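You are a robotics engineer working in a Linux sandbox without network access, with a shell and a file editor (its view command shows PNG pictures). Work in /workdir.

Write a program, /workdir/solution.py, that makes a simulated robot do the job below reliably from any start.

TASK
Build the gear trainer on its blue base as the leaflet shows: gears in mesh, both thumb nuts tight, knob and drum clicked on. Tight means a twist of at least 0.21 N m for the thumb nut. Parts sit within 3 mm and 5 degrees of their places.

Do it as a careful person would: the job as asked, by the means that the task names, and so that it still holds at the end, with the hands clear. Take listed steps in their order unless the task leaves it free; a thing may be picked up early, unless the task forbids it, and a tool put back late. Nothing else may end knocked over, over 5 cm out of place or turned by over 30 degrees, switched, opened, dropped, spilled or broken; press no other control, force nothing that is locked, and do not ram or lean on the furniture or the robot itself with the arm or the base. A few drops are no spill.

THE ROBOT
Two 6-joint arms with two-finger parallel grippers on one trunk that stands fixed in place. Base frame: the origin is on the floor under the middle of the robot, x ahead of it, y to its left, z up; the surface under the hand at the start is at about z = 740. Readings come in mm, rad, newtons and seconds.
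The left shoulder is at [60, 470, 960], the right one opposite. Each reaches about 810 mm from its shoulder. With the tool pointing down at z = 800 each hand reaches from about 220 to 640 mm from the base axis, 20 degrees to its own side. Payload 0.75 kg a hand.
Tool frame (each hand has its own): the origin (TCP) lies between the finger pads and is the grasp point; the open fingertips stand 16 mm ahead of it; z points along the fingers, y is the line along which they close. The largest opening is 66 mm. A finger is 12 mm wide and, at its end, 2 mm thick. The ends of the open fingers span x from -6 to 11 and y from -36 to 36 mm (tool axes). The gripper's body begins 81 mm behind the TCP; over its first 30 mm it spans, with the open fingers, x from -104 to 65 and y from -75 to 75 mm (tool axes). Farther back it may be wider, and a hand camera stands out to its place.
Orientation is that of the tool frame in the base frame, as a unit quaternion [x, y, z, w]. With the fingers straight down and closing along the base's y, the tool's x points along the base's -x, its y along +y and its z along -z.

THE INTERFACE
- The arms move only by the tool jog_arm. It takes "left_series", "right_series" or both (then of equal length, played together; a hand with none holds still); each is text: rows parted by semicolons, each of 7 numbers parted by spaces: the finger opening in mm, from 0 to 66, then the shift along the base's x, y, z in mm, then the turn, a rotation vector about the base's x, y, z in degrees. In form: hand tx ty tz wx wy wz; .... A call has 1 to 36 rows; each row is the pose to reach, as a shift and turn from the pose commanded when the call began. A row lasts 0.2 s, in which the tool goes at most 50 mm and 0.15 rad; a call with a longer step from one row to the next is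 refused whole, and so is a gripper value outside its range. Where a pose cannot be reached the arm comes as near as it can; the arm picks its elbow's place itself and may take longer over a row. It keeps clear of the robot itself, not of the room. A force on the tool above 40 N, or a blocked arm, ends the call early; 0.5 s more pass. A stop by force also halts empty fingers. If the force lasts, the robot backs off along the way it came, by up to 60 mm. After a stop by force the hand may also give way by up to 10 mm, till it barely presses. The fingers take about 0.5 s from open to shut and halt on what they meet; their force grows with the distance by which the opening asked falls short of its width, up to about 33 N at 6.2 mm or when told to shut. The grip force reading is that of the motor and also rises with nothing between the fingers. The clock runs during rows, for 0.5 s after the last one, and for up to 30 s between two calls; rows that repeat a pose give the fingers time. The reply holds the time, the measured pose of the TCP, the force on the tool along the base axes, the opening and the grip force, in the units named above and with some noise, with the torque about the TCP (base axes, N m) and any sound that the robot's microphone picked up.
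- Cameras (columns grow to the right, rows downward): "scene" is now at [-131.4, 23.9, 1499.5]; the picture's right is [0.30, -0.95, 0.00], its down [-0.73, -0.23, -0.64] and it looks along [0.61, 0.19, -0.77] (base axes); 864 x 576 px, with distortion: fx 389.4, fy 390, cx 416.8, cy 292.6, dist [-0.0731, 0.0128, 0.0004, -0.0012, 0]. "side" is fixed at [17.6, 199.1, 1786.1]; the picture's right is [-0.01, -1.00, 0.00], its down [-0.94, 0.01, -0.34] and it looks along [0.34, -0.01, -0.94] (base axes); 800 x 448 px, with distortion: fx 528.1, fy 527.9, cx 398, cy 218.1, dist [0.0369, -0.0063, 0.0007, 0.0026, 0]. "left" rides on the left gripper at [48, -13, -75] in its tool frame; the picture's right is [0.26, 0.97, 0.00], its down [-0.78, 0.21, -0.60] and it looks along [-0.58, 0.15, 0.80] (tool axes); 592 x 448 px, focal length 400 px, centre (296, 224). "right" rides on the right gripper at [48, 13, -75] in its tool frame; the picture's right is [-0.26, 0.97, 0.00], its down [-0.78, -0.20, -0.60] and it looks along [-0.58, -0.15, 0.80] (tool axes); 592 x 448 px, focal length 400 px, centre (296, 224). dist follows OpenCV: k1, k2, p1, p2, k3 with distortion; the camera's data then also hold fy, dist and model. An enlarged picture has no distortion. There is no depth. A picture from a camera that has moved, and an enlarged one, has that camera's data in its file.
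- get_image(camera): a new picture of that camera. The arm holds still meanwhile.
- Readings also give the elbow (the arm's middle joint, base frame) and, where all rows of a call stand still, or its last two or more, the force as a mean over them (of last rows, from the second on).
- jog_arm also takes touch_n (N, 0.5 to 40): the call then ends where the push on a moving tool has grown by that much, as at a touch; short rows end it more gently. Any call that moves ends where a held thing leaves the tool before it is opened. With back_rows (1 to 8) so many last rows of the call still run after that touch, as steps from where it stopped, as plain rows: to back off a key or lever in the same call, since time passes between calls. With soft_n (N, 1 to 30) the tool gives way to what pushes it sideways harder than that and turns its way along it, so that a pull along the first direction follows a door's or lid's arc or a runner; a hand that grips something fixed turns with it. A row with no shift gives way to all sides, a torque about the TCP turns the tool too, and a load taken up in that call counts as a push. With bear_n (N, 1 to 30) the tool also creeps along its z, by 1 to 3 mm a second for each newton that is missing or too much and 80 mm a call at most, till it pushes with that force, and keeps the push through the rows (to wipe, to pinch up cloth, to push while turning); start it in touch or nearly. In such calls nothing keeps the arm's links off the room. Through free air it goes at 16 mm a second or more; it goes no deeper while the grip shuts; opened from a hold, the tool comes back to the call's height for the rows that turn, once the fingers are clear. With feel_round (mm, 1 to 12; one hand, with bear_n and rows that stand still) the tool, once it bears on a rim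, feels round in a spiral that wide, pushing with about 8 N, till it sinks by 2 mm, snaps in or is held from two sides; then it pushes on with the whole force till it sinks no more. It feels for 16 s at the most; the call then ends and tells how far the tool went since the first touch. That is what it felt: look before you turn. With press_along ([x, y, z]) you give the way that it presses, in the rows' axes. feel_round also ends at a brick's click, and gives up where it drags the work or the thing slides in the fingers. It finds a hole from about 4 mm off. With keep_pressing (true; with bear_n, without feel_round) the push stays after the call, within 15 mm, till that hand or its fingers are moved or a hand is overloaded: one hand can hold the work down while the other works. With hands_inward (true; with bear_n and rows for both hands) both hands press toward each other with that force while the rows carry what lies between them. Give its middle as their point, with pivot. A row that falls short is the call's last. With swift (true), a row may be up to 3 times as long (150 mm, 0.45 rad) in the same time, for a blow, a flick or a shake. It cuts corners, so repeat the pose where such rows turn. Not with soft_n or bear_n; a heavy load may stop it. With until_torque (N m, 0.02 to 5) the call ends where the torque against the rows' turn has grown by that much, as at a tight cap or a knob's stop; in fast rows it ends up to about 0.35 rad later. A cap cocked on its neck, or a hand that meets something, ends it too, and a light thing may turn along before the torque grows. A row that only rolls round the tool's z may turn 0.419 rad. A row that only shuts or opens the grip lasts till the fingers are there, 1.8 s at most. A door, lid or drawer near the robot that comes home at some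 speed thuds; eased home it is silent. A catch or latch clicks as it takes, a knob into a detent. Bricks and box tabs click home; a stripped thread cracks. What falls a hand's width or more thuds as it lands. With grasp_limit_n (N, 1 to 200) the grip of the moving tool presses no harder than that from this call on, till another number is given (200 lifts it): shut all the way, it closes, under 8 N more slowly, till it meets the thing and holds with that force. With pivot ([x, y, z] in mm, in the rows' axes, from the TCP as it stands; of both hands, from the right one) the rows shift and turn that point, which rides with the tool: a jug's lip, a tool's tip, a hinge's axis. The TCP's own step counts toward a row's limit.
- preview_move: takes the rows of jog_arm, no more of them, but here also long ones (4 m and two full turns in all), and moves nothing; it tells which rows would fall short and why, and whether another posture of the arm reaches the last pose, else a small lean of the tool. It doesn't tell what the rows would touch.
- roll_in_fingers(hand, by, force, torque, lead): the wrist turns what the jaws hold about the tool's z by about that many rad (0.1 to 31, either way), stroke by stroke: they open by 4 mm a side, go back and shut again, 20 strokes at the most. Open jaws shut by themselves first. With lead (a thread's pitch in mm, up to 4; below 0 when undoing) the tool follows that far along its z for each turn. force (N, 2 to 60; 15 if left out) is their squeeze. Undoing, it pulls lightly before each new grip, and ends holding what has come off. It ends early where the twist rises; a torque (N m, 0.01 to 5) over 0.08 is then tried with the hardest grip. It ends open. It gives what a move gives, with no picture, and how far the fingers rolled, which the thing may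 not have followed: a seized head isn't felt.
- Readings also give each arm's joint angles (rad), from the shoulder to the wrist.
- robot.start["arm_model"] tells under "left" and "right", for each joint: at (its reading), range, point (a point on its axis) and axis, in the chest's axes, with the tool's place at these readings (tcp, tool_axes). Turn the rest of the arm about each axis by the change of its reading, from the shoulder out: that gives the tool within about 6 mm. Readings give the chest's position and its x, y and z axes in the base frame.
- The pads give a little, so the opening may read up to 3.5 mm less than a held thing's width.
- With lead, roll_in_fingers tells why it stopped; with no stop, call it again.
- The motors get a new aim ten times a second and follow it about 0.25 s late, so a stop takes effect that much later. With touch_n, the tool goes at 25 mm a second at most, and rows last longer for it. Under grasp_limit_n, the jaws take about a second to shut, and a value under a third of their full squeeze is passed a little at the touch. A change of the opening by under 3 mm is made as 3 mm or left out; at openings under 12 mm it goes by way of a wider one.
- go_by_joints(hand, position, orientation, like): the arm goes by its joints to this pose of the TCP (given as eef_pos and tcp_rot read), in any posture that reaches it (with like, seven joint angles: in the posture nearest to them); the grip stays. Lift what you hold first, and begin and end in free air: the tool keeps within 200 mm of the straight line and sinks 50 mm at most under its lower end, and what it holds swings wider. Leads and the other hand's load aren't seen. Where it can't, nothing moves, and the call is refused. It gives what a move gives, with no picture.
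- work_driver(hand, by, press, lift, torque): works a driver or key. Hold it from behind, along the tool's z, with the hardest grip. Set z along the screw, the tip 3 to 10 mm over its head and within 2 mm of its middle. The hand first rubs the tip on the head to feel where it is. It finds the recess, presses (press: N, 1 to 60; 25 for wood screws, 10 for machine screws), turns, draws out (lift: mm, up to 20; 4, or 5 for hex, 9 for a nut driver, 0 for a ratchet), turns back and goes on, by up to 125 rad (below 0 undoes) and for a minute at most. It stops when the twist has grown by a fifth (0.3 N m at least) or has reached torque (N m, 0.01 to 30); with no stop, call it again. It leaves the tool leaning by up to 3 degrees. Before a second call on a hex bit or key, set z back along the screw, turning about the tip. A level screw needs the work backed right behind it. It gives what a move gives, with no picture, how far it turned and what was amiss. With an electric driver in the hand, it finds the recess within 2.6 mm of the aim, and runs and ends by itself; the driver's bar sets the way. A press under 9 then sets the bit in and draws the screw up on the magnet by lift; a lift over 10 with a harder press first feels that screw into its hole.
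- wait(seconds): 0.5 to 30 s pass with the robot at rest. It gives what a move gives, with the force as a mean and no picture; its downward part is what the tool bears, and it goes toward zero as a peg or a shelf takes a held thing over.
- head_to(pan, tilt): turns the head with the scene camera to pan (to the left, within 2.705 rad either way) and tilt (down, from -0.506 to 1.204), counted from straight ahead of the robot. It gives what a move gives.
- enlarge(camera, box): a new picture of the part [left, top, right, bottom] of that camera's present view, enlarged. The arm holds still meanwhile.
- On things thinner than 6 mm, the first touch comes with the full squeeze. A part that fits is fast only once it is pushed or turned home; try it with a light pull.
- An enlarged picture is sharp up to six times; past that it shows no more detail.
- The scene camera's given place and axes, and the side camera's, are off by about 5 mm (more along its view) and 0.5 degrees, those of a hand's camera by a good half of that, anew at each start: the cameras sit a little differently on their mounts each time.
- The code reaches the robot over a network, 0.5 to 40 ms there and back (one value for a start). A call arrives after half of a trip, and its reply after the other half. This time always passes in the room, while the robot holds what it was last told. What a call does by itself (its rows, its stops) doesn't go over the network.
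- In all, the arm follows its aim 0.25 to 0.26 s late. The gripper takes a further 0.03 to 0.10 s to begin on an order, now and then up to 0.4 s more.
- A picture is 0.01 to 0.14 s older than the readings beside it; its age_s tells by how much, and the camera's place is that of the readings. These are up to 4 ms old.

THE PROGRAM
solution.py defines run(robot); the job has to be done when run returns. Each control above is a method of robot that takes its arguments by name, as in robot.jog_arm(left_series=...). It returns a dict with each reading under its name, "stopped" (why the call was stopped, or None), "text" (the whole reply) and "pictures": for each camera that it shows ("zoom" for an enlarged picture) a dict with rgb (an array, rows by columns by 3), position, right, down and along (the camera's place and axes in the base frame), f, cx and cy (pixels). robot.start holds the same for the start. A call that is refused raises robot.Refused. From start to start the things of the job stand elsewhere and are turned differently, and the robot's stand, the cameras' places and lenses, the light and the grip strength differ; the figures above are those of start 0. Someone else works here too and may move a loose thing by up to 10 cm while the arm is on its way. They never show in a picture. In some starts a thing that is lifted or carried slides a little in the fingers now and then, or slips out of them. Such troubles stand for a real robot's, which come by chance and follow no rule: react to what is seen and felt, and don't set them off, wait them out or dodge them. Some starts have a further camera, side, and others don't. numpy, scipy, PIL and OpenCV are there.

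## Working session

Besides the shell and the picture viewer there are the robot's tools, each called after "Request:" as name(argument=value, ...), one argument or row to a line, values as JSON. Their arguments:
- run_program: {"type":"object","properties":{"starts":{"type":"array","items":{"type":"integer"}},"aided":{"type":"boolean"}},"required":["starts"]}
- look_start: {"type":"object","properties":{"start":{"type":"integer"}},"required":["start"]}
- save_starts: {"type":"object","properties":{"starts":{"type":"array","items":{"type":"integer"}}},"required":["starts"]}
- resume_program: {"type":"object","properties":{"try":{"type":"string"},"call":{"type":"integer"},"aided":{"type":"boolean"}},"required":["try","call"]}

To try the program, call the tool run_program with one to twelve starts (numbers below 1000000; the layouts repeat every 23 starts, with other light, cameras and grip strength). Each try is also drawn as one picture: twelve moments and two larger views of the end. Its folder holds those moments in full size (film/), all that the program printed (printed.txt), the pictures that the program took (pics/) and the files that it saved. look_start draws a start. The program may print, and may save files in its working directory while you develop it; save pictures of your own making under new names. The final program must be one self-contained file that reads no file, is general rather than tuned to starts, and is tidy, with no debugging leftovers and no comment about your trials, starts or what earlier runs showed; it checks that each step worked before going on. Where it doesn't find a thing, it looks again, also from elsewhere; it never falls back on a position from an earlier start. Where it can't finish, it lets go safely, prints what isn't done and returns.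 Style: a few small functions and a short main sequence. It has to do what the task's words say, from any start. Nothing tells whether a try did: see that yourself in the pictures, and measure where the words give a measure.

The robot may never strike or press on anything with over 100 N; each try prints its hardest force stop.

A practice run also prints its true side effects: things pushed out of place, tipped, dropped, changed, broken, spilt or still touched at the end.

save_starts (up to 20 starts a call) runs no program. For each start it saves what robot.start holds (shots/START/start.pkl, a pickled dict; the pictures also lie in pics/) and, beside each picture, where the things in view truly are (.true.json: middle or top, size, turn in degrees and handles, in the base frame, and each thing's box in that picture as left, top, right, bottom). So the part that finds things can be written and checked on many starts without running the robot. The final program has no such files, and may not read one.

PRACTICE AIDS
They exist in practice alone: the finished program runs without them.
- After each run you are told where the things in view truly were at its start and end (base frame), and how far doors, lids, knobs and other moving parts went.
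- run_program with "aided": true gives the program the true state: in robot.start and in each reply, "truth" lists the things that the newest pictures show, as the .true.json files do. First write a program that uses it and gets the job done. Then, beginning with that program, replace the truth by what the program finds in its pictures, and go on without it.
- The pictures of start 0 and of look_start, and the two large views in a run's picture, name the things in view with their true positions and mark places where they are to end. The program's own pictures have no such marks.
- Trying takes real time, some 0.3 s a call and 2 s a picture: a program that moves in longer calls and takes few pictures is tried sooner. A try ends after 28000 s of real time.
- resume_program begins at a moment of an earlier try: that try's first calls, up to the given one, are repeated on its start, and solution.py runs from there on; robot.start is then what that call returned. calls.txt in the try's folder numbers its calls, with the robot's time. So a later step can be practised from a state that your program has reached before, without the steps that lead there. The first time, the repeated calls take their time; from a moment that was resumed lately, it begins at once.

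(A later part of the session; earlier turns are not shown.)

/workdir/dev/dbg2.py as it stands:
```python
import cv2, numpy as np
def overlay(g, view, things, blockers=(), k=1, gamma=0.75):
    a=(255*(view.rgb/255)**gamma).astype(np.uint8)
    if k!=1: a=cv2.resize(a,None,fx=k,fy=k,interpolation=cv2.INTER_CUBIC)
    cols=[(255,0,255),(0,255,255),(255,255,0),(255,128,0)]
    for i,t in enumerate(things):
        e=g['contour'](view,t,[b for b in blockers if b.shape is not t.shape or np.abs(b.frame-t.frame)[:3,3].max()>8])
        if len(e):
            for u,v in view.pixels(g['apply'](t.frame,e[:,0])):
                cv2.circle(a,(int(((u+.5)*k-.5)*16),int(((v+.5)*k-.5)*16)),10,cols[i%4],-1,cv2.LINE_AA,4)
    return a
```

```bash
cd /workdir && cat src/e_arm.py src/f_plan.py
```

```text
# ---------------------------------------------------------------- an arm

UPPER_ARM, FOREARM, HAND, KINK = 305.85, 300.0, 199.75, 0.19595
DOWN = pose(np.diag([-1.0, 1.0, -1.0]))
WIDE = 66.0
TIP = np.array([3.4, 0, 16.2])                                  # the middle of the fingertips, in the tool frame
STIFFNESS = np.array([43, 265, 227, 10.4, 37, 10.4]) * 1000     # of the joints, in N mm to the radian
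FIXED = spread([0.05, 0.05, 0.05, 0.02, 0.02, 0.02])
WANDER = spread([0.5, 0.5, 0.5, 0.15, 0.15, 0.15])              # what joint offsets don't explain of the tool's pose
PLAY = block_diag(np.diag(rad([0.4, 0.4, 0.4, 1.5, 1.5, 1.5]) ** 2), 4 * np.eye(3), WANDER)    # in a strange posture


def shoulder(hand):
    return np.array([60.0, -470.0 * SIDE[hand], 960.0])


def forward(hand, joints, about=None):
    """The tool's pose at the joint angles, and the shift and turn that each joint gives to a point."""
    roll, frame, points, axes = SIDE[hand] * Z, pose(place=shoulder(hand)), [], []
    links = zip((roll, Y, Y, roll, Y, roll), joints + (0, KINK, -KINK, 0, 0, 0), (0, UPPER_ARM, FOREARM, 0, 0, HAND))
    for axis, turned, length in links:
        points.append(frame[:3, 3])
        axes.append(frame[:3, :3] @ axis)
        frame = frame @ pose(turn(axis * turned)) @ shift(0, 0, length)
    about = frame[:3, 3] if about is None else about
    return frame, np.c_[np.cross(axes, about - np.array(points)), axes].T


def inverse(hand, tools):
    """The joint angles for tool poses. The elbow comes out nearly straight where they are out of reach."""
    x, y, z = (tools[..., :3, 3] - HAND * tools[..., :3, 2] - shoulder(hand)).T
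    cos = np.clip((x * x + y * y + z * z - UPPER_ARM ** 2 - FOREARM ** 2) / (2 * UPPER_ARM * FOREARM), -1, 0.995)
    swing, bend = np.arctan2(y, x), np.arccos(cos)
    dip = np.arctan2(np.hypot(x, y), z) - np.arctan2(FOREARM * np.sin(bend), UPPER_ARM + FOREARM * cos)
    forearm = Rotation.from_euler("ZY", np.stack([swing, dip + bend], -1)).as_matrix()
    wrist = (forearm.swapaxes(-1, -2) @ tools[..., :3, :3]).T
    joints = [swing, dip - KINK, bend + KINK, np.arctan2(wrist[2, 1], wrist[2, 0]),
              np.arccos(np.clip(wrist[2, 2], -1, 1)), np.arctan2(wrist[1, 2], -wrist[0, 2])]
    return np.stack(joints, -1) * np.array([SIDE[hand], 1, 1, SIDE[hand], 1, SIDE[hand]])


def aim_for(hand, joints, heading, force=(0, 0, 0)):
    """The pose to command so that the joints arrive, in spite of their sag and friction, and push with a force."""
    tool, slopes = forward(hand, joints)
    levers = forward(hand, joints, apply(tool, -110 * Z))[1][2] / 1000
    sag = levers * (0, 45, 30, 170, -50, 0)
    friction = np.array([1.8, max(-35 * levers[1] - 3, 9), 5.1, 1, 2.3, 0.5])
    return forward(hand, joints + (sag + friction * heading) / 1000 + force @ slopes[:3] / STIFFNESS)[0]


def finger_sections(gap):
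    """The cross sections of both fingers at the tip, the knuckle and the root."""
    sections = [(-1.6, 8.4, 0, 1.85, 16.2), (-18.2, 18.2, 4.5, 23.1, -32.5), (-25, 25, 5, 25, -62)]
    finger = np.array([[(x0, y0, z), (x1, y0, z), (x1, y1, z), (x0, y1, z)] for x0, x1, y0, y1, z in sections])
    return [(finger + gap / 2 * Y) * (1, side, 1) for side in (-1, 1)]


def fingers_shape(gap):
    shape = Shape("fingers")
    for tip, knuckle, root in finger_sections(gap):
        inward = -np.sign(tip[2, 1]) * Y
        shape.line(tip[0], knuckle[0], inward, inward, 1.5).line(tip[0], tip[1], inward, inward, 0.8)
        shape.line(tip[2], knuckle[2], X, X, 1.5).line(tip[1], tip[2], X, X, 0.5).solid(np.r_[tip, knuckle, root])
    return shape


def between(start, end, shares):
    step = step_between(start, end, start[:3, 3])
    return [nudged(start, step * share, start[:3, 3]) for share in shares]


def eased(count):
    return np.sin(np.arange(1, count + 1) / count * np.pi / 2) ** 2


class Arm:
    """Moves one arm in the bench's frame. Its camera keeps a Kalman estimate of the readings' errors."""

    def __init__(self, robot, hand):
        self.robot, self.hand, side = robot, hand, SIDE[hand]
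        self.errors = np.zeros(15)          # joint offsets, shift of the bench, and what is left at the tool
        self.doubt = block_diag(np.diag(rad([0.8, 0.8, 0.8, 2.5, 2.5, 2.5]) ** 2), 144 * np.eye(3), WANDER)
        axes = [[-0.256 * side, -0.776, -0.576], [0.967, -0.206 * side, -0.153 * side], [0, -0.596, 0.803]]
        self.mount = pose(Rotation.from_matrix(axes).as_matrix(), (48, 13 * side, -74.5))
        self.opening, self.load = WIDE, None            # a held thing's frame is given in the tool frame
        self.joints, self.snaps = None, []              # snaps: where the tool was when one was heard
        self.read(robot.start)
        self.aim = self.heading = self.unsure = None
        self.reset_aim()

    def reset_aim(self):
        """Takes the commanded pose to be the one that holds the arm where it is."""
        self.heading, self.unsure = np.zeros(6), 100.0
        self.aim = aim_for(self.hand, self.joints, self.heading)

    def read(self, reply):
        self.reply = reply
        place, quaternion = self.reading("eef_pos"), self.reading("tcp_rot")
        joints = inverse(self.hand, pose(Rotation.from_quat(quaternion).as_matrix(), place))
        kept = 1.0 if self.joints is None else np.exp(-norm(joints - self.joints) / 0.25)
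        fading = np.r_[np.ones(9), np.full(6, min(kept, 0.97))]
        self.joints, self.errors = joints, self.errors * fading
        self.doubt = self.doubt * np.outer(fading, fading)
        self.doubt[9:, 9:] += (1 - fading[-1] ** 2) * WANDER
        if any("snap" in line for line in reply.get("text", "").splitlines() if line.startswith("heard")):
            self.snaps.append(self.tool[:3, 3])

    def reading(self, name):
        return np.array(self.reply[f"{self.hand}_{name}"])

    @property
    def tool(self):
        tool = shift(*self.errors[6:9]) @ forward(self.hand, self.joints + self.errors[:6])[0]
        return nudged(tool, self.errors[9:], tool[:3, 3])

    @property
    def gap(self):
        return float(self.reading("finger_gap"))

    @property
    def roll(self):
        """The wrist's last joint, in degrees clockwise as seen from above."""
        return np.degrees(SIDE[self.hand] * (self.joints[5] + self.errors[5]))

    @property
    def held(self):
        return replace(self.load, frame=self.tool @ self.load.frame)

    def joints_for(self, tools):
        tools = np.array(tools)
        tools[..., :3, :3] = turn(-self.errors[12:]) @ tools[..., :3, :3]
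        tools[..., :3, 3] -= self.errors[6:9] + self.errors[9:12]
        return inverse(self.hand, tools) - self.errors[:6]

    def jog(self, aims, **options):
        """Plays commanded poses as rows. Tells whether they ran to their end."""
        for first in range(0, len(aims), 22):
            batch = aims[first:first + 22]
            steps = [step_between(self.aim, aim, self.aim[:3, 3]) for aim in batch]
            rows = "; ".join(" ".join(f"{v:.3f}" for v in (self.opening, *s[:3], *np.degrees(s[3:]))) for s in steps)
            self.read(self.robot.jog_arm(**{f"{self.hand}_series": rows}, **options))
            self.aim = batch[-1]
            if self.reply["stopped"]:
                self.reset_aim()
            if self.load and self.gap < 5:
                name, self.load = self.load.shape.name, None
                raise Failed(f"the {name} slipped out of the fingers")
            if self.reply["stopped"]:
                return False
        return True

    def follow(self, tools, force=None, **options):
        """Runs through poses. Without a force the way is free, so a miss is put down to the aim."""
        aims, first = [self.aim], self.joints
        last = first
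        for joints in self.joints_for(tools):
            moves = abs(joints - last) > (0.0006, 0.001, 0.002, 0.002, 0.002, 0.002)
            self.heading, last = np.where(moves, np.sign(joints - last), self.heading), np.where(moves, joints, last)
            aim = aim_for(self.hand, joints, self.heading, np.zeros(3) if force is None else force)
            step = step_between(aims[-1], aim, aims[-1][:3, 3])
            count = int(max(norm(step[:3]) / 48, norm(step[3:]) / 0.14)) + 1
            aims += between(aims[-1], aim, np.arange(1, count + 1) / count)
        heading = self.heading  #dev
        done = self.jog(aims[1:] + aims[-1:], **options)
        miss = step_between(tools[-1], self.tool, tools[-1][:3, 3])
        note("move", self.hand, "free" if force is None else force, "miss", miss * (1, 1, 1, 57.3, 57.3, 57.3), "q", (joints - self.joints) * 1000, "hd", heading.astype(int), "F", self.reading("contact_force"), "gap", self.reading("finger_gap"), self.reply["stopped"] or "", level=2)  #dev
        record(self.hand, first, joints, inverse(self.hand, aim), self.joints, heading, force is None, self.reading('contact_force'), self.reading('ft_torque'), self.load and self.load.shape.name, len(aims), miss, self.unsure)  #dev
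        if done and force is None:
            self.unsure += 0.2 + (norm(joints - first) / 0.3) ** 2
            self.unsure /= 1 + self.unsure
            self.aim = nudged(self.aim, self.unsure * miss, self.aim[:3, 3])
        return done

    def move(self, target, pace=20.0, force=None, **options):
        """Goes straight to a pose, by pace mm to a row."""
        step = step_between(self.tool, target, self.tool[:3, 3])
        count = int(max(norm(step[:3]) / pace, norm(step[3:]) / 0.07)) + 2
        return self.follow(between(self.tool, target, eased(count)), force, **options)

    def set_fingers(self, opening, **options):
        self.opening = min(opening, WIDE)
        self.jog([self.aim] * 3, **options)

    def view(self):
        picture = self.robot.get_image(camera=self.hand)["pictures"][self.hand]
        return View(picture, self.tool @ self.mount)

    def blockers(self):
        fingers = Thing(fingers_shape(self.gap), self.tool)
        return [fingers, self.held] if self.load else [fingers]

    def find_mount(self, views):
        """Finds how the camera sits on the hand, by the outline of the open fingers."""
        fingers = Thing(fingers_shape(self.gap), np.eye(4))
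        fingers.shape.solids = []
        for view in views:
            view.frame = self.mount
        rough = best(slide(view, fingers, 6) for view in views)
        match = fit(views, rough.thing, spread([4, 4, 4, 0.3, 0.3, 0.3]), prior=fingers, reaches=(8, 5, 3, 2, 1.2))
        note("mount", self.hand, match.score, match.thing.frame[:3, 3])  #dev
        self.mount = inv(match.thing.frame) @ self.mount

    def slopes(self, point):
        """How a point that rides with the tool shifts and turns with each of the errors."""
        lever = np.eye(6)
        lever[:3, 3:] = np.cross(np.eye(3), point - self.tool[:3, 3]).T
        joints = forward(self.hand, self.joints + self.errors[:6], point - self.errors[6:9])[1]
        return np.c_[joints, np.eye(6, 3), lever]

    def sight(self, view, thing, doubt, others, span=0.0, least=0.28):
        """Finds a thing in this hand's view and corrects the tool's pose by it. The match lacks a thing if it's poor."""
        tool, slopes = self.tool, self.slopes(thing.heart)
        view.frame = tool @ self.mount
        expected = slopes @ self.doubt @ slopes.T + doubt
        blockers = self.blockers() + [other for other in others if other is not thing]
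        rolls = np.arange(-6, 7, 2) if np.trace(expected[3:, 3:] - doubt[3:, 3:]) > rad(2) ** 2 else [0]
        guesses = [replace(thing, frame=nudged(thing.frame, np.r_[0, 0, 0, view.frame[:3, 2] * rad(roll)], thing.heart))
                   for roll in rolls]
        span = max(span, 2.5 * np.sqrt(np.trace(expected[:3, :3])))
        rough = best(slide(view, guess, span, blockers) for guess in guesses)
        match = fit([view], rough.thing, expected, blockers, thing, (10, 6, 4, 2, 1.5, 1.2)[0 if span > 8 else 2:])
        note("sight", self.hand, thing.shape.name, "span", span, "rough", rough.score, "score", match.score, "off", step_between(thing.frame, match.thing.frame, thing.heart) * (1, 1, 1, 57.3, 57.3, 57.3), picture=(view, [match.thing], blockers))  #dev
        if match.score < least:
            return replace(match, thing=None)
        gain = self.doubt @ slopes.T @ inv(expected)
        self.errors = self.errors + gain @ step_between(match.thing.frame, thing.frame, thing.heart)
        self.doubt = self.doubt - gain @ (expected - match.doubt) @ gain.T
        view.frame = self.tool @ self.mount
        return replace(match, thing=replace(thing, frame=self.tool @ inv(tool) @ match.thing.frame))

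    def take_bearing(self, view, base, others):
        """Corrects the tool's pose by the base. If that fits badly, the arm may be much farther off than thought."""
        score = self.sight(view, base, FIXED, others).score
        if score < 0.5:
            self.doubt = self.doubt + PLAY
            if not self.sight(view, base, FIXED, others, least=max(score, 0.25) + 0.2).thing:
                self.doubt = self.doubt - PLAY

    def sight_load(self, view, others):
        """Checks how the held thing sits in the fingers, and finds it again if it has slid. Tells if it was seen."""
        held, blockers, tip = self.held, self.blockers()[:1] + others, apply(self.tool, TIP)
        match = fit([view], held, spread([0.15, 0.1, 0.15, 0.25, 0.3, 3], self.tool), blockers)
        first = match.score  #dev
        for degrees in (0, -8, 8, -16, 16, -24, 24)[:1 if match.score > 0.5 else None]:
            guess = replace(held, frame=nudged(held.frame, np.r_[0, 0, 0, self.tool[:3, 1] * rad(degrees)], tip))
            slid = fit([view], slide(view, guess, 10, blockers).thing, spread([3, 0.4, 3, 1.5, 5, 4], self.tool),
                       blockers, guess, (8, 5, 3, 2, 1.5, 1.2))
            tipped = angle(held.frame[:3, 2], slid.thing.frame[:3, 2])
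            match = best([match, replace(slid, score=slid.score - 0.1 - tipped / 350)])
        note("load", self.hand, held.shape.name, "first", first, "score", match.score, "off (tool)", np.kron(np.eye(2), self.tool[:3, :3].T) @ step_between(held.frame, match.thing.frame, held.heart) * (1, 1, 1, 57.3, 57.3, 57.3), picture=(view, [match.thing], blockers))  #dev
        if match.score > 0.2:
            self.load = replace(held, frame=inv(self.tool) @ match.thing.frame)
        return match.score > 0.2


# ---------------------------------------------------------------- planning

LOWEST, HIGHEST = np.array([[-2.9, -1.7, 0.2 + KINK, -2, 0.2, -2.85], [2.9, 1.205, 3, 2, 2.1, 2.85]])     # joint angles


def surface(corners, gap):
    """Points all over a four-sided patch."""
    a, b, c, d = np.asarray(corners, float)
    u, v = (np.linspace(0, 1, int(length / gap) + 2) for length in (max(norm(b - a), norm(c - d)), norm(d - a)))
    u, v = (grid.reshape(-1, 1) for grid in np.meshgrid(u, v))
    return (a * (1 - u) + b * u) * (1 - v) + (d * (1 - u) + c * u) * v


@cache
def hand_points(gap):
    """Points on the fingertips, and points on the rest of the hand."""
    tips, rest = [], []
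    for tip, knuckle, root in finger_sections(gap):
        middle = (tip + knuckle) / 2
        for points, one, other, pitch in ((tips, tip, middle, 4), (rest, middle, knuckle, 10), (rest, knuckle, root, 12)):
            points += [surface([one[k - 1], one[k], other[k], other[k - 1]], pitch) for k in range(4)]
    for low, high in (((-38, -75, -125), (38, 75, -81)), ((31, -30, -92), (65, 30, -58)),
                      ((-104, -25, -150), (-38, 25, -90)), ((-35, -35, -230), (35, 35, -125))):
        grid = np.stack(np.meshgrid(*map(np.linspace, low, high, np.subtract(high, low) // 16 + 2)), -1).reshape(-1, 3)
        rest.append(grid[((grid == low) | (grid == high)).any(1)])
    return [np.unique(np.concatenate(points).round(1), axis=0).astype(np.float32) for points in (tips, rest)]


class Relief:
    """The heights of all that stands on the bench, widened a little and widened much."""
    CORNER, SIZE = np.array([50, -850]), np.array([950, 1700])

    def __init__(self, things):
        heights = np.full(self.SIZE, TABLE, np.float32)
        heights[:140] = 835                 # the robot's own deck
        for thing in things:
            cells = self.cells(apply(thing.frame, thing.shape.corners))
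            patch = tuple(slice(low, high + 1) for low, high in zip(cells.min(0), cells.max(0)))
            points = np.dstack([*np.mgrid[patch] + self.CORNER[:, None, None], heights[patch]])
            heights[patch] = np.maximum(heights[patch], top_at([thing], points))
        self.maps = [cv2.dilate(heights, disc(width)) for width in (7, 17)]

    def cells(self, points):
        return np.clip((points[..., :2] - self.CORNER + 0.5).astype(np.int32), 0, self.SIZE - 1)

    def over(self, frames, points, wide=True, level=False):
        """For each frame, by how much the points that ride with it (or the table under them) are above everything."""
        result = []
        for batch in np.array_split(np.float32(frames), len(frames) // 1000 + 1):
            placed = np.float32(points) @ batch[:, :3, :3].swapaxes(1, 2) + batch[:, None, :3, 3]
            cells = self.cells(placed)
            result.append(((TABLE if level else placed[..., 2]) - self.maps[wide][cells[..., 0], cells[..., 1]]).min(1))
        return np.concatenate(result)

    def room(self, tools, gap):
        tips, rest = hand_points(round(gap))
        return np.minimum(self.over(tools, tips, False), self.over(tools, rest) - 3)


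def strain(arm, tools, leeway=0.0):
    """How awkward each pose is for the arm, or infinity where it can't work in it."""
    joints = arm.joints_for(tools)
    _, q2, q3, q4, q5, q6 = joints.T
    bend, lean = q3 - KINK, np.arccos(np.clip(-tools[:, 2, 2], -1, 1))
    able = ((joints > LOWEST - leeway) & (joints < HIGHEST + leeway)).all(1)
    cost = (30 * ramp(bend, 0.4, 0.2) + 2 * ramp(bend, 0.9, 0.4) ** 2 + (lean / 0.6) ** 2 + 0.3 * q4 ** 2 + 0.1 * q6 ** 2
            + 5 * ramp(q2, 1.12, 1.205) ** 2 + 3 * ramp(q5, 0.6, 0.2) + 2 * ramp(abs(q6), 2.4, 2.85)
            + 2 * ramp(-tools[:, 2, 0], 0.25, 0.8))
    return np.where(able, cost, np.inf)


def rate(arm, tools, relief, gap):
    """The cost of working at each pose with the fingers that far open."""
    cost = np.full(len(tools), np.inf)
    able = (abs(tools[:, 2, 1]) < 0.52) & (tools[:, 2, 2] < -0.36)
    if not able.any():
        return cost
    cost[able] = strain(arm, tools[able]) + (tools[able, 2, 1] / 0.22) ** 2
    able = np.isfinite(cost)
    cost[able] += np.where(relief.room(tools[able], gap) > 0.3, 0, np.inf)
    return cost


@dataclass(eq=False)
class Grip:
    tool: np.ndarray        # in the part's frame
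    width: float
    cost: float
    final: bool             # whether the part can be fitted in this grip


@cache
def grips(shape):
    """The ways to pinch a part, but for turns about its axis."""
    result = []
    pitches = range(-180, 180, 5) if shape is not BRIDGE else range(-50, 51, 10)
    for (y, z, reach, width), pitch, roll in product(shape.holds, pitches, (0, -7, 7) if shape is BRIDGE else [0]):
        sin, cos = np.sin(rad(pitch)), np.cos(rad(pitch))
        aside, deeper = 3.5 * np.clip(2.3 * sin * cos, -1, 1), 4 * sin ** 4
        lower = (reach - (5 - abs(aside)) * abs(sin) - deeper * abs(cos) - 0.2 * abs(roll)) * np.clip(2.5 * cos, -1, 1)
        tool = (shift(0, y, z - lower) @ spin(Z, 90) @ spin(X, roll) @ spin(Y, pitch) @ DOWN
                @ shift(*aside * X + deeper * Z - TIP))
        result.append(Grip(tool, width, (y / 20) ** 2 + abs(roll) / 3, abs(y) < 50))
    return result


def alike(shape, frame, fine=True):
    """The frames that differ from a part's by a turn that doesn't matter to the fingers."""
    turns = (0, 180) if shape is BRIDGE else range(0, 360, 5 if fine else 30)
    if shape is not BRIDGE and abs(frame[2, 2]) < 0.98:
        frame = frame @ spin(Z, np.degrees(np.arctan2(-frame[2, 0], frame[2, 1])))
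        turns = np.add.outer((0, 180), range(-30, 31, 10) if fine else [0]).ravel()
    return np.array([frame @ spin(Z, degrees) for degrees in turns])


def rate_grips(choices, shape, frames, relief, slack):
    """The cost of each choice of arm and grip for each frame of a part, and its tool pose for the first frame."""
    turned = [alike(shape, frame, len(frames) == 1) for frame in frames]
    starts, first, turned = np.cumsum([0, *map(len, turned[:-1])]), turned[0], np.concatenate(turned)
    costs = np.array([rate(arm, turned @ grip.tool, relief, min(grip.width + slack, WIDE)) + grip.cost / 2
                      for arm, grip in choices])
    tools = [first[cost[:len(first)].argmin()] @ grip.tool for cost, (_, grip) in zip(costs, choices)]
    return np.minimum.reduceat(costs, starts, axis=1).T, tools


def resting_places(bench, shape, relief):
    """Frames in which a part can be put down for a new grip, and how risky each is."""
    places = np.array(list(product(range(260, 580, 45), np.arange(-360, 361, 45) + bench.base.frame[1, 3] / 2, [0])))
    steady = shape.tilts[:2] if shape is RED else shape.tilts
    ways = [lying(shape, tilt, heading, TABLE * Z).frame for tilt in steady
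            for heading in (range(0, 180, 30) if shape is BRIDGE else range(0, 360, 45) if tilt % 180 else [0])]
    frames = np.array([shift(*place) @ way for way in ways for place in places])
    frames = frames[relief.over(frames, shape.points * 1.2 - 0.2 * shape.heart, level=True) >= 0]
    risks = np.where(frames[:, 2, 2] > 0.99, 8.0 * (shape in GEARS), 3.0)
    if shape in GEARS:
        holes = np.array([bench.rack.frame @ shift(x, y, 6) for x, y in RACK_HOLES])
        holes = holes[relief.over(holes, shape.points[shape.points[:, 2] > 17]) > 0]
        frames, risks = np.r_[frames, holes], np.r_[risks, np.zeros(len(holes))]
    return frames, risks


def pick_costs(arms, thing, things):
    """For each choice of arm and grip: the cost of picking a thing up, the tool's pose and the fingers' slack."""
    choices, relief = list(product(arms, grips(thing.shape))), Relief(things)
    (wide, wide_tools), (narrow, narrow_tools) = (rate_grips(choices, thing.shape, [thing.frame], relief, slack)
                                                  for slack in (18, 9))
    return np.minimum(wide, narrow + 3)[0], [(one, 18) if roomy else (other, 9) for one, other, roomy
                                             in zip(wide_tools, narrow_tools, (wide <= narrow + 3)[0])]


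@dataclass
class Leg:
    """One pick, and where the part then goes."""
    thing: Thing
    arm: Arm
    grip: Grip
    tool: np.ndarray
    slack: float
    target: np.ndarray
    cost: float
    last: bool


def plan(bench, thing, goal, later=None):
    """The first leg of the cheapest way to bring a part to its goal, with up to two changes of grip.

    If later lists what will be built before the part's turn, it's only brought to where it can wait.
    """
    shape = thing.shape
    choices = list(product(bench.arms, grips(shape)))
    picks, approaches = pick_costs(bench.arms, thing, bench.things)
    relief = Relief([other for other in bench.things if other is not thing] + (later or []))
    fits = 1.5 * rate_grips(choices, shape, [goal], relief, 6)[0] + [0 if grip.final else np.inf for _, grip in choices]
    onward, targets = fits + (0 if later is None else np.inf), goal[None]
    if np.isfinite(picks.min()) and (picks + onward).min() > 14:
        frames, risks = resting_places(bench, shape, relief)
        stops = rate_grips(choices, shape, frames, relief, 22)[0]
        after = (stops + fits).min(1) + risks + 10
        after = np.minimum(after, (stops + (stops + after[:, None]).min(0)).min(1) + risks + 10)
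        onward, targets = np.r_[onward, stops + after[:, None]], np.r_[targets, frames]
    total = picks + onward
    target, choice = np.unravel_index(total.argmin(), total.shape)
    return Leg(thing, *choices[choice], *approaches[choice], targets[target], total.min(), target == 0)


def in_the_way(bench, thing):
    """A loose neighbour that keeps the hands from a thing, or None."""
    near = sorted((other for other in bench.loose() if other is not thing), key=lambda other: norm(other.heart - thing.heart))
    for count in range(min(len(near), 4) + 1):
        if np.isfinite(pick_costs(bench.arms, thing, [t for t in bench.things if t not in near[:count]])[0].min()):
            return near[count - 1] if count else None


def shut_in_by(bench, part):
    """The loose things of other kinds that the hands could hardly get at once a part is fitted."""
    for thing in bench.loose():
        if thing.shape is not part.shape and norm(thing.heart - part.heart) < 320:
            fixed = [other for other in bench.things if other is thing or not other.loose]
            after = pick_costs(bench.arms, thing, fixed + [part])[0].min()
            if after > 9 and after > pick_costs(bench.arms, thing, fixed)[0].min() + 3:
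                yield thing
```

```bash
cd /workdir && cat src/g_skills.py src/h_job.py; cat dev/hooks.py dev/build.py dev/ed.py
```

```text
# ---------------------------------------------------------------- moving about

TOUCH = np.zeros(3)         # as a force: the way may not be free, but no push is wanted


def raised(frame, height):
    return shift(0, 0, height) @ frame


def travel(arm, target, relief):
    """Goes up, across and down, high enough for the hand and what it holds."""
    start, goal, here = arm.joints, arm.joints_for(target), arm.tool
    way = target[:3, 3] - here[:3, 3]
    shares = np.r_[0, eased(int(max(norm(way) / 28, abs(goal - start).max() / 0.09)) + 2)]
    across = np.array([forward(arm.hand, start + (goal - start) * share + arm.errors[:6])[0] for share in shares])
    across[:, :3, 3] = here[:3, 3] + np.outer(shares, way)
    room = relief.room(across, max(arm.gap, arm.opening))
    if arm.load:
        room = np.minimum(room, relief.over(across @ arm.load.frame, arm.load.shape.points))
    far = norm(way[:2]) > 100
    across[:, 2, 3] = max((across[:, 2, 3] + np.maximum(15 + 7 * far - room, 0)).max(), (TABLE + 115) * far)
    up, down = (between(a, b, eased(int(abs(a[2, 3] - b[2, 3]) / 18) + 2))
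                for a, b in ((here, across[0]), (across[-1], target)))
    if not arm.follow([*up, *across, *down]):
        raise Failed(f"the {arm.hand} arm was stopped on its way: {arm.reply['stopped']}")


def parked(arm):
    return shift(300, -520 * SIDE[arm.hand], 1000) @ DOWN


def park(bench, busy=None):
    """Takes the arms, but for a busy one, out of each other's way and out of the scene camera's view."""
    for arm in bench.arms:
        if arm is not busy and norm((arm.tool - parked(arm))[:3, 3]) > 50:
            travel(arm, parked(arm), Relief(bench.things))


def pointing(arm, place, lean, roll=0):
    """A tool pose at a place, with the fingers down but leaning away from the shoulder."""
    outward = np.degrees(np.arctan2(*(place - shoulder(arm.hand))[1::-1]))
    return shift(*place) @ spin(Z, outward) @ spin(Y, -lean) @ spin(Z, roll) @ DOWN


def viewpoint(arm, place, relief, roll=0, distances=(150, 200, 250)):
    """The cost and the pose of the best stand for a hand whose camera is to see a place."""
    tools = np.array([pointing(arm, place, lean, roll) @ shift(25, 0, -far)
                      for lean, far in product(range(0, 61, 10), distances)])
    costs = strain(arm, tools) + norm(tools[:, :3, 3] - place, axis=1) / 50
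    costs[relief.room(tools, WIDE) < 30] = np.inf
    return costs.min(), tools[costs.argmin()]


def calibrate(bench, arm):
    """Looks at the base from three sides, to find the errors of the arm's readings and of its camera's mount."""
    park(bench, arm)
    relief, seen = Relief(bench.things), 0
    for roll in (0, 75, -75, 35, -35):
        cost, tool = viewpoint(arm, bench.base.heart, relief, roll)
        if np.isfinite(cost) and seen < 3:
            travel(arm, tool, relief)
            view = arm.view()
            if not seen:
                arm.find_mount([view])
            seen += all(arm.sight(view, bench.base, FIXED, bench.things).thing for _ in range(2))
    note("calibrated", arm.hand, np.degrees(arm.errors[:6]), arm.errors[6:12], "sd", np.sqrt(np.diag(arm.doubt)) * np.r_[[57.3] * 6, [1] * 6, [57.3] * 3])  #dev
    if not seen:
        raise Failed(f"the {arm.hand} hand's camera doesn't find the base")


def look_from_over(bench, place, distances):
    """Takes the hand that suits best to where its camera sees a place. Gives its arm, or None."""
    relief = Relief(bench.things)
    (cost, tool), arm = min(((viewpoint(arm, place, relief, 0, distances), arm) for arm in bench.arms),
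                            key=lambda choice: choice[0][0])
    if np.isfinite(cost):
        park(bench, arm)
        arm.opening = WIDE
        travel(arm, tool, relief)
        return arm


def look_round(bench):
    """Looks for missing parts: with the scene camera, then from place to place with the hands' cameras."""
    park(bench)
    bench.survey()
    for y, x in product((0, 170, 340, -170, -340), (120, -120)):
        if not any(map(bench.missing, PARTS)):
            return
        note("look round", [shape.name for shape in PARTS if bench.missing(shape)], x, y)  #dev
        if arm := look_from_over(bench, apply(bench.base.frame, (x, y, 0)), (230, 280)):
            bench.search([arm.view()], arm.blockers())


# ---------------------------------------------------------------- handling parts

def turned_like(thing, frame):
    """A part's frame, turned about its own z to be as like another frame as can be, unless that turn matters."""
    if thing.shape is BRIDGE:
        return max(alike(BRIDGE, thing.frame), key=lambda turned: turned[:3, 0] @ frame[:3, 0])
    return pose(turn_between(frame[:3, 2], thing.frame[:3, 2]) @ frame[:3, :3], thing.frame[:3, 3])


def home_in(arm, target, tolerance):
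    """Goes to a pose again and again, till the joints' friction leaves only a small miss."""
    for attempt in range(9):
        arm.move(target, 6)
        if norm((arm.tool - target)[:3, 3] * (1, 1, 0.6)) < tolerance + attempt ** 2 / 18:
            return
    raise Failed(f"the {arm.hand} hand can't get to its place")


def pick(bench, leg):
    """Looks at a part from afar and from close by, and pinches it."""
    arm, thing, tool = leg.arm, leg.thing, leg.tool
    park(bench, arm)
    relief = Relief(bench.things)
    arm.opening = min(leg.grip.width + leg.slack, WIDE)
    for back, up, across in ((90, 0, 4), (0, 22, 1)):
        lookout = raised(tool, up) @ shift(0, 0, -back)
        travel(arm, raised(lookout, max(15 - relief.room(lookout[None], arm.opening)[0], 0)), relief)
        level = thing.tilt % 178 < 2
        doubt = spread([across, across, 0.3, 0.2, 0.2, 5] if level else [across, across, 1.5, 4, 4, 6])
        view = arm.view()
        seen = arm.sight(view, thing, doubt, bench.things, 5 * across).thing
        if seen is None:
            bench.things.remove(thing)
            bench.ghosts.append(thing)
            bench.search([view], arm.blockers())
            raise Failed(f"the {thing.shape.name} isn't where it was")
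        tool = turned_like(seen, thing.frame) @ inv(thing.frame) @ tool
        thing.frame = seen.frame
    home_in(arm, raised(tool, 12), 2.5)
    home_in(arm, tool, 1.3)
    load = inv(arm.tool) @ thing.frame
    off_middle = apply(load, apply(inv(thing.frame) @ tool, TIP))[1]
    arm.set_fingers(0)
    note("gripped", thing.shape.name, "gap", arm.gap, "force", arm.reading("gripper_force"), "in tool", load[:3, 3], "planned", inv(leg.grip.tool)[:3, 3])  #dev
    bench.things.remove(thing)
    if not -4.5 < arm.gap - leg.grip.width < 2:
        arm.set_fingers(leg.grip.width + leg.slack)
        raise Failed(f"the fingers missed the {thing.shape.name}")
    arm.load = replace(thing, frame=shift(0, -off_middle, 0) @ load)


def bring(arm, frame, pace=6, force=None, **options):
    return arm.move(frame @ inv(arm.load.frame), pace, force, **options)


def height_over(arm, frame):
    return arm.held.frame[2, 3] - frame[2, 3]


def best_turn(arm, goal, relief):
    """The held part's goal, turned about its own z so as to suit the hand."""
    goals = np.array([goal @ spin(Z, degrees) for degrees in range(0, 360, 180 if arm.load.shape is BRIDGE else 5)])
    tools = goals @ inv(arm.load.frame)
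    clash = np.maximum(0.3 - relief.room(tools, arm.gap + 6), 0)
    costs = strain(arm, tools, 0.02) + (tools[:, 2, 1] / 0.22) ** 2 + 10 * (clash > 0) + 20 * clash
    note("turn", costs.min(), "clash", clash[costs.argmin()])  #dev
    if costs.min() > 120:
        raise Failed(f"the {arm.load.shape.name} can't be put down in this grip")
    return goals[costs.argmin()]


def hover(bench, arm, goal, heights):
    """Brings the held part over a goal at falling heights, looking at each. Gives the goal turned like the part."""
    relief, grip = Relief(bench.things), arm.load.frame
    goal = best_turn(arm, goal, relief)
    for height in heights:
        target = raised(goal, height) @ inv(arm.load.frame)
        travel(arm, target, relief) if height == heights[0] else home_in(arm, target, 2.5)
        view, rack = arm.view(), bench.rack
        arm.take_bearing(view, bench.base, bench.things)
        if norm(goal[:3, 3] - rack.heart) < 62:
            seen = arm.sight(view, rack, spread([1.5, 1.5, 0.3, 0.1, 0.1, 0.7]), bench.things).thing or rack
            goal, rack.frame = seen.frame @ inv(rack.frame) @ goal, seen.frame
        if not arm.sight_load(view, bench.things):
            raise Failed(f"the {arm.load.shape.name} isn't to be seen in the fingers")
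        slid = step_between(grip, arm.load.frame, TIP)
        if norm(slid[:3]) > 3.5 or angle(grip[:3, 2], arm.load.frame[:3, 2]) > 6:
            return hover(bench, arm, goal, heights)
        goal = turned_like(replace(arm.load, frame=goal), arm.held.frame)
    return goal


def jiggle(arm, frame, radius):
    """Twists the held part to and fro about a frame, and leads it round a small circle."""
    twist = {RED: 20, GREEN: 12, BRIDGE: 1}.get(arm.load.shape, 5)
    sways = np.sin(np.linspace(0, np.pi, 20))[:, None] ** 0.5 * circle(20)
    frames = [shift(*radius * sway) @ frame @ spin(Z, twist * sway[1]) for sway in np.nan_to_num(sways)]
    arm.follow([frame @ inv(arm.load.frame) for frame in frames], TOUCH)


def sink(arm, goal, entry):
    """Lowers the held part in stages, and jiggles it where it sticks. Tells whether it got down."""
    for height in [*np.arange(entry - 4.5, 4, -11), -3]:
        bring(arm, raised(goal, height), 3, TOUCH)
        for radius in (0, 2, None):
            left = height_over(arm, goal)
            note("sink", "aim", height, "at", step_between(goal, arm.held.frame, goal[:3, 3]) * (1, 1, 1, 57.3, 57.3, 57.3), "F", arm.reading("contact_force"))  #dev
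            if left < max(height + 2.5 + 2 * (height < entry - 10), 2.2):
                break
            if radius is None:
                return left < min(4.5, entry - 3)
            felt = shift(*(arm.held.frame - goal)[:2, 3], 0) @ goal
            jiggle(arm, raised(goal if radius else felt, max(height, left - 5)), radius)
            goal = felt if arm.load.shape is PILLAR and left < entry - 4 else goal
            bring(arm, raised(goal, height), 3, TOUCH)
    return True


def insert(bench, arm, goal, entry):
    """Fits the held part, which meets its hole or shaft at the height entry. Gives the frame that it ends in."""
    for aside in (np.zeros(3), *1.8 * circle(3)):
        goal = hover(bench, arm, goal, (entry + 24, entry + 10))
        home_in(arm, shift(*aside) @ raised(goal, entry + 2.5) @ inv(arm.load.frame), 0.7)
        if sink(arm, shift(*aside) @ goal, entry):
            return goal
        bring(arm, raised(goal, entry + 24), 5)
    raise Failed(f"the {arm.load.shape.name} doesn't go in")


def release(bench, arm, frame):
    """Lets go of the held part, which is expected to stay in the frame, and rises from it."""
    thing = replace(arm.load, frame=frame)
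    arm.move(arm.tool, force=TOUCH)
    arm.load = None
    arm.set_fingers(arm.gap + 10)
    bench.things.append(thing)
    arm.move(raised(arm.tool, 25), 8)
    return thing


def set_down(bench, arm, frame):
    """Puts the held part on the table or into the rack."""
    if frame[2, 2] > 0.99 and frame[2, 3] > TABLE + 3:
        return release(bench, arm, insert(bench, arm, frame, 16))
    frame = hover(bench, arm, frame, (28, 14))
    home_in(arm, raised(frame, 4) @ inv(arm.load.frame), 2)
    bring(arm, raised(frame, -2), 2, TOUCH)
    return release(bench, arm, frame)


def set_aside(bench, arm):
    """Puts whatever the hand holds down in the best place there is."""
    shape, relief = arm.load.shape, Relief(bench.things)
    frames, risks = resting_places(bench, shape, relief)
    across = arm.load.frame[1]          # the line along which the fingers close, in the part's frame
    grip = Grip(spin(Z, -np.degrees(np.arctan2(across[1], across[0]))) @ inv(arm.load.frame), arm.gap, 0, False)
    costs = rate_grips([(arm, grip)], shape, frames, relief, 12)[0][:, 0] + risks
    set_down(bench, arm, frames[costs.argmin()])


def look_at(bench, arm, thing, rises=(0,)):
    """Looks for a part on the trainer, at several heights over where it should be. Gives it as seen, or None."""
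    view = arm.view()
    arm.take_bearing(view, bench.base, bench.things)
    doubt = spread([0.7, 0.7, 5, 1.5, 1.5, 1 if thing.shape is BRIDGE else 8])
    others = [other for other in bench.things if other is not thing]
    guesses = [replace(turned, frame=raised(turned.frame, rise)) for turned in phases(thing) for rise in rises]
    guess = guesses[np.argmax([slide(view, guess, 3, others + arm.blockers()).score for guess in guesses])]
    return arm.sight(view, guess, doubt, others, least=0.33).thing


# ---------------------------------------------------------------- fastening

THREAD = 1.25       # the studs' pitch
STROKE = 155        # how far the wrist rolls to either side, in degrees
FIRM = (0.36, 0.3, 0.27)    # twists in N m that show a nut tight if read in one, two or three grips


def stand_over(bench, thing, place, opening):
    """Brings the hand that suits best over a place on a fitted part, and looks at it. Gives the arm and its lean."""
    choices = list(product(bench.arms, (0, 2, 4, 6) if thing.shape is NUT else range(0, 36, 5)))
    tools = [raised(pointing(arm, place, lean), 22) @ shift(*-TIP) for arm, lean in choices]
    costs = [strain(arm, tool[None])[0] + 6 * lean * (thing.shape is NUT) for (arm, lean), tool in zip(choices, tools)]
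    if not np.isfinite(min(costs)):
        raise Failed(f"no hand reaches the {thing.shape.name}")
    arm, lean = choices[np.argmin(costs)]
    note("over", thing.shape.name, arm.hand, lean, min(costs))  #dev
    park(bench, arm)
    arm.opening = opening
    travel(arm, tools[np.argmin(costs)], Relief(bench.things))
    if look_at(bench, arm, thing, (-4, 0, 4)) is None:
        raise Failed(f"the {thing.shape.name} isn't to be seen on the trainer")
    return arm, lean


def twist_home(arm):
    """Twists the held nut on by degrees, till it resists well. Gives the twist that it has borne."""
    borne = 0.0
    for _ in range(6):
        arm.jog([arm.aim @ spin(Z, 1.3)] * 3)
        borne = max(borne, arm.reading("ft_torque")[2])
        note("twist", arm.roll, "T", arm.reading("ft_torque") * 100, "gap", arm.gap)  #dev
        if borne > FIRM[0]:
            break
    return borne


def screw_on(arm, nut, home, at):
    """Turns the held nut till the wrist is at its end or the nut resists. Gives the twist that it has borne."""
    seated = (nut.frame - home)[2, 3] < 0.4
    while arm.gap > 24:
        if seated and (borne := twist_home(arm)) > 0.2:
            return borne
        if arm.roll > STROKE - 8:
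            break
        start, height = arm.roll, (nut.frame - home)[2, 3]
        turns = np.cumsum(np.minimum(0.3 * np.arange(1, 22) ** 1.7, 7.5 if height > 2 else 4.5))
        free = arm.follow([at(start + turned, height - 1.5 - THREAD * turned / 360)
                           for turned in np.unique(np.minimum(turns, STROKE - start))], TOUCH, until_torque=0.15)
        nut.frame = raised(home, max(height - THREAD * (arm.roll - start) / 360, 0))
        note("stroke", 0, "to", arm.roll, "height", height, "felt", apply(arm.tool, TIP)[2] - home[2, 3] - 4.5, "T", arm.reading("ft_torque") * 100, "gap", arm.gap, "free", free)  #dev
        seated = not free or arm.reading("ft_torque")[2] > 0.17 or (nut.frame - home)[2, 3] < 0.1
    return 0.0


def tighten(bench, nut, home):
    """Turns a nut down its stud, stroke by stroke. Tells whether it ends on the bridge and tight."""
    arm, lean = stand_over(bench, nut, apply(nut.frame, 4.5 * Z), 42)

    def at(roll, rise):
        return pointing(arm, apply(home, (4.5 + rise) * Z), lean, -roll) @ shift(*-TIP)

    twists, tight, held = [], False, True
    while held and not tight and len(twists) < 13:
        height = (nut.frame - home)[2, 3]
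        arm.follow([at(roll, height + 5) for roll in np.linspace(arm.roll, -STROKE, int(arm.roll + STROKE) // 8 + 3)])
        home_in(arm, at(-STROKE, height), 1.6)
        arm.set_fingers(0)
        twists.append(screw_on(arm, nut, home, at))
        tight, held = any(sum(twist > least for twist in twists) > k for k, least in enumerate(FIRM)), arm.gap > 24
        arm.set_fingers(42)
    arm.move(raised(arm.tool, 20), 8)
    seen = look_at(bench, arm, nut, (-3, 0, 3))
    note("FAST", tight, np.array(twists) * 100, "counted", (nut.frame - home)[2, 3], "seen", seen and (seen.frame - home)[:3, 3])  #dev
    return tight and seen is not None and min(seen.frame[2, 3], nut.frame[2, 3]) < home[2, 3] + 2.5


def click_on(bench, cap, home):
    """Presses on the knob or the drum with the shut fingers, harder and harder, till it snaps on."""
    def snapped():
        return any(norm(place - cap.heart) < 40 for arm in bench.arms for place in arm.snaps)

    if not snapped():
        top = apply(cap.frame, 17 * Z)
        arm, lean = stand_over(bench, cap, top, WIDE)
        tool = pointing(arm, top, lean) @ shift(*-TIP)
        arm.set_fingers(0)
        home_in(arm, raised(tool, 5), 1.2)
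        for force in (0, 8, 15, 21, 26, 30, 36, 46):
            free = arm.move(raised(tool, -3), 2, -force * Z)
            note("push", force, apply(arm.tool, TIP) - top, arm.reading("contact_force"), arm.reply["stopped"])  #dev
            if snapped() or not free:
                break
        arm.move(raised(tool, 20), 5, TOUCH)
    return snapped()


# ---------------------------------------------------------------- the job

MOST_TROUBLES = 6       # in one step


@dataclass
class Step:
    shape: Shape
    y: float                    # along the base
    z: float                    # to which the part's underside sinks without force
    meets: float                # the height at which it meets its hole or shaft
    fasten: callable = None
    home: float = None          # the height at which it is fast
    fitted: Thing = None

    def part(self, bench):
        return Thing(self.shape, bench.base.frame @ shift(0, self.y, self.z))


def leaflet_steps():
    return [
        *(Step(BUSH, y, 9, 18) for y in (0, PITCH, -PITCH)),
        Step(WHITE, 0, 10, 26), Step(RED, PITCH, 10, 26), Step(GREEN, -PITCH, 10, 26),
        *(Step(PILLAR, y, 18, 85.3) for y in (STUD, -STUD)),
        Step(BRIDGE, 0, 61, 85.3),
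        Step(BUSH, 0, 62, 82), Step(BUSH, PITCH, 62, 95), Step(BUSH, -PITCH, 62, 95),
        *(Step(NUT, y, 78.5, 85.3, tighten, 71) for y in (STUD, -STUD)),
        Step(KNOB, PITCH, 83.5, 95, click_on, 82.5), Step(DRUM, -PITCH, 83.5, 95, click_on, 82.5),
    ]


def move_to_wait(bench, thing, todo):
    """Takes a part to where it can wait for its turn. Tells whether there was a way."""
    its_turn = max(k for k, step in enumerate(todo) if step.shape is thing.shape)
    *later, part = (step.part(bench) for step in todo[:its_turn + 1])
    leg = plan(bench, thing, part.frame, later)
    note("WAIT", thing.shape.name, thing.heart, leg.arm.hand, leg.cost, leg.target[:3, 3])  #dev
    if np.isfinite(leg.cost):
        pick(bench, leg)
        set_down(bench, leg.arm, leg.target)
    return np.isfinite(leg.cost)


def fetch(bench, todo):
    """Gets the next step's part into a hand that can fit it, by as many changes of grip as that takes."""
    part = todo[0].part(bench)
    for _ in range(8):
        if not bench.loose(part.shape):
            raise Failed(f"no {part.shape.name} is to be found")
        leg = min((plan(bench, thing, part.frame) for thing in bench.loose(part.shape)), key=lambda leg: leg.cost)
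        note("LEG", part.shape.name, todo[0].y, leg.thing.heart, "tilt", leg.thing.tilt, leg.arm.hand, leg.cost, "last" if leg.last else leg.target[:3, 3], "lean", angle(leg.tool[:3, 2], -Z) * np.sign(leg.tool[2, 0]), "slack", leg.slack)  #dev
        if not np.isfinite(leg.cost):
            obstacles = filter(None, (in_the_way(bench, thing) for thing in bench.loose(part.shape)))
            if not any(move_to_wait(bench, obstacle, todo) for obstacle in obstacles):
                break
            continue
        pick(bench, leg)
        if leg.last:
            return leg.arm
        set_down(bench, leg.arm, leg.target)
    raise Failed(f"no hand can bring the {part.shape.name} to its place")


def check_place(bench, arm, step, rises=(0,)):
    """Looks whether a step's part is in its place, and notes it as fitted, as still loose or as missing."""
    part = step.part(bench)
    seen = look_at(bench, arm, part, rises)
    if seen:
        aside, rise = norm((seen.heart - part.heart)[:2]), (seen.heart - part.heart)[2]
        seen.loose = aside > 2.5 or seen.tilt > 4 or rise > (4 if step.fasten else 2.5)
        note("NOT HOME" if seen.loose else "DONE", step.shape.name, aside, rise, seen.tilt)  #dev
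        step.fitted = None if seen.loose else part
        bench.things.append(step.fitted or seen)


def fit_part(bench, todo):
    """Puts the next step's part in its place, after fetching any parts that it would shut in."""
    step, part = todo[0], todo[0].part(bench)
    for thing in list(shut_in_by(bench, part)):
        if obstacle := in_the_way(bench, thing):
            move_to_wait(bench, obstacle, todo)
        move_to_wait(bench, thing, todo)
    arm = fetch(bench, todo)
    bench.things.remove(release(bench, arm, insert(bench, arm, part.frame, step.meets - step.z)))
    check_place(bench, arm, step)
    if not step.fitted:
        raise Failed(f"the {step.shape.name} isn't in its place")


def fasten_part(bench, step):
    home = bench.base.frame @ shift(0, step.y, step.home)
    if not step.fasten(bench, step.fitted, home):
        raise Failed(f"the {step.shape.name} isn't fast")
    step.fitted.frame = home


def empty_hands(bench):
    for arm in bench.arms:
        if arm.load:
            set_aside(bench, arm)


def recover(bench, step):
    """Empties the hands and finds lost parts, which may also have dropped into their place."""
    empty_hands(bench)
    if bench.missing(step.shape) and not step.fitted:
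        part = step.part(bench)
        if arm := look_from_over(bench, part.heart, (90, 120, 150)):
            check_place(bench, arm, step, np.arange(0, step.meets - step.z + 3, 4))
    if any(map(bench.missing, PARTS)):
        look_round(bench)


def build(bench, todo):
    """Works the steps off the list, trying each of them several times."""
    troubles = 0
    while todo:
        checkpoint(bench, todo)  #dev
        try:
            if troubles:
                recover(bench, todo[0])
            if not todo[0].fitted:
                fit_part(bench, todo)
            if todo[0].fasten:
                fasten_part(bench, todo[0])
            todo.pop(0)
            troubles = 0
        except (Failed, bench.robot.Refused) as trouble:
            print("Trying again:", trouble)
            note("TROUBLE", trouble)  #dev
            troubles += 1
            if troubles > MOST_TROUBLES:
                raise


def get_ready(bench):
    """Clears the view, finds the base and the parts, and calibrates both arms against the base."""
    for arm in bench.arms:
        arm.move(parked(arm), 28)
    bench.find_fixtures()
    bench.survey()
    for arm in bench.arms:
        calibrate(bench, arm)
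    if any(map(bench.missing, PARTS)):
        look_round(bench)


def withdraw(bench):
    """Puts down whatever is still held, and takes the hands clear."""
    for action in (empty_hands, empty_hands, park, park):
        with suppress(Failed, bench.robot.Refused):
            action(bench)


def run(robot):
    bench, todo = Bench(robot, [Arm(robot, hand) for hand in HANDS]), leaflet_steps()
    try:
        get_ready(bench)
        build(bench, todo)
    except (Failed, robot.Refused) as trouble:
        print(f"Not finished, as {trouble}. Still to do:", ", ".join(step.shape.name for step in todo))
    withdraw(bench)
    bench.zoom(bench.base.heart, (70, 150, 110))  #dev
# appended to practice builds only
import sys, time, pickle, traceback, os
sys.path.insert(0, '/workdir/dev')
from dbg2 import overlay
np.set_printoptions(linewidth=400, suppress=True, precision=1)
_S = dict(n=0, t=0.0, pic=0, t0=time.time(), c0=time.process_time())
def note(*words, level=1, picture=None):
    tail = ''
    if picture is not None:
        _S['pic'] += 1
        view, things, blockers = picture
        cv2.imwrite(f"ov{_S['pic']:03d}.jpg", overlay(globals(), view, things, blockers)[..., ::-1], [1, 88]); tail = f" [ov{_S['pic']:03d} n{_S['n']}]"
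        with open('views.pkl', 'ab') as f: pickle.dump((_S['pic'], _S['n'], view.frame, view.f, view.centre, [(t.shape.name, t.frame) for t in things], [(t.shape.name, t.frame) for t in blockers]), f)
    with open('log.txt', 'a') as f:
        f.write(f"{'  ' * (level - 1)}c{_S['n']} t{_S['t']:.0f} " + ' '.join(f'{w:.2f}' if isinstance(w, (float, np.floating)) or getattr(w, 'shape', 1) == () else str(w) for w in words) + tail + '\n')
def record(*row):
    with open('moves.pkl', 'ab') as f: pickle.dump(row, f)
_SHAPES = {s.name: s for s in (*PARTS, BASE, RACK, LEAFLET)}
def _flat(t): return t and (t.shape.name, t.frame, t.loose)
def _full(t): return t and Thing(_SHAPES[t[0]], t[1], t[2])
def checkpoint(bench, todo):
    arms = [{**{k: v for k, v in vars(a).items() if k not in ('robot', 'reply')}, 'load': _flat(a.load)} for a in bench.arms]
    rest = {k: v for k, v in vars(bench).items() if k not in ('robot', 'arms', 'things', 'base', 'rack', 'ghosts')}
    pickle.dump((arms, rest, [_flat(t) for t in bench.things], len(todo), _S['t']), open(f"ck{_S['n']:04d}.pkl", 'wb'))
    note('CHECKPOINT', 16 - len(todo), 'cpu', time.process_time() - _S['c0'])
def restore(robot, path):
    arms, rest, things, left, _ = pickle.load(open(path, 'rb'))
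    bench = object.__new__(Bench); bench.ghosts = []; vars(bench).update(rest, robot=robot, things=[_full(t) for t in things], arms=[])
    bench.base, bench.rack = bench.things[:2]
    for state in arms:
        arm = object.__new__(Arm); arm.snaps = []; vars(arm).update(state, robot=robot, reply=robot.start, load=_full(state['load'])); bench.arms.append(arm)
    return bench, leaflet_steps()[16 - left:]
_USUAL = ('left_', 'right_', 'chest', 'head', 'time', 'left joints', 'right joints', 'stops so far')
class Counting:
    def __init__(self, robot):
        self._robot, self.start, self.Refused = robot, robot.start, robot.Refused
    def __getattr__(self, name):
        def call(**kw):
            r = getattr(self._robot, name)(**kw)
            _S['n'] += 1; _S['t'] = r.get('time', _S['t'])
            for line in r.get('text', '').splitlines() if name not in ('get_image', 'enlarge') else ():
                if line.strip() and not line.startswith(_USUAL): note('TEXT', line[:300])
            return r
        return call
_run = run
def run(robot):
    try: _run(Counting(robot))
    except Exception: note('CRASH', traceback.format_exc()); print('CRASH')
    note('END real', time.time() - _S['t0'], 'cpu', time.process_time() - _S['c0'])

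def resume(path, steps=16):
    def go(robot):
        bench, todo = restore(robot, path)
        try: build(bench, todo[:steps] if steps < 0 else todo)
        except Failed as e: print('GAVE UP', e)
        park(bench)
        bench.zoom(bench.base.heart, (70, 150, 110))
    return go
if 'RESUME' in globals(): _run = resume(RESUME)
import sys, glob, re
# usage: build.py [final | experiment.py]
arg = sys.argv[1] if len(sys.argv) > 1 else None
s = ''.join(open(f).read() for f in sorted(glob.glob('/workdir/src/*.py')))
if arg == 'final':
    s = ''.join(l for l in s.splitlines(True) if not l.rstrip().endswith('#dev')).rstrip() + '\n'
else:
    s += (open(arg).read() if arg else '') + '\n' + open('/workdir/dev/hooks.py').read()
open('/workdir/solution.py', 'w').write(s); compile(s, 'solution.py', 'exec'); print(len(s.splitlines()), 'lines')
def edit(p,*pairs):
    p='/workdir/src/'+p; s=open(p).read()
    for a,b in pairs:
        assert s.count(a)==1,(p,a,s.count(a))
        s=s.replace(a,b)
    open(p,'w').write(s)
def cut(p,start,end,new):
    p='/workdir/src/'+p; s=open(p).read(); a=s.index(start); b=s.index(end,a) if end else len(s); open(p,'w').write(s[:a]+new+s[b:])
```

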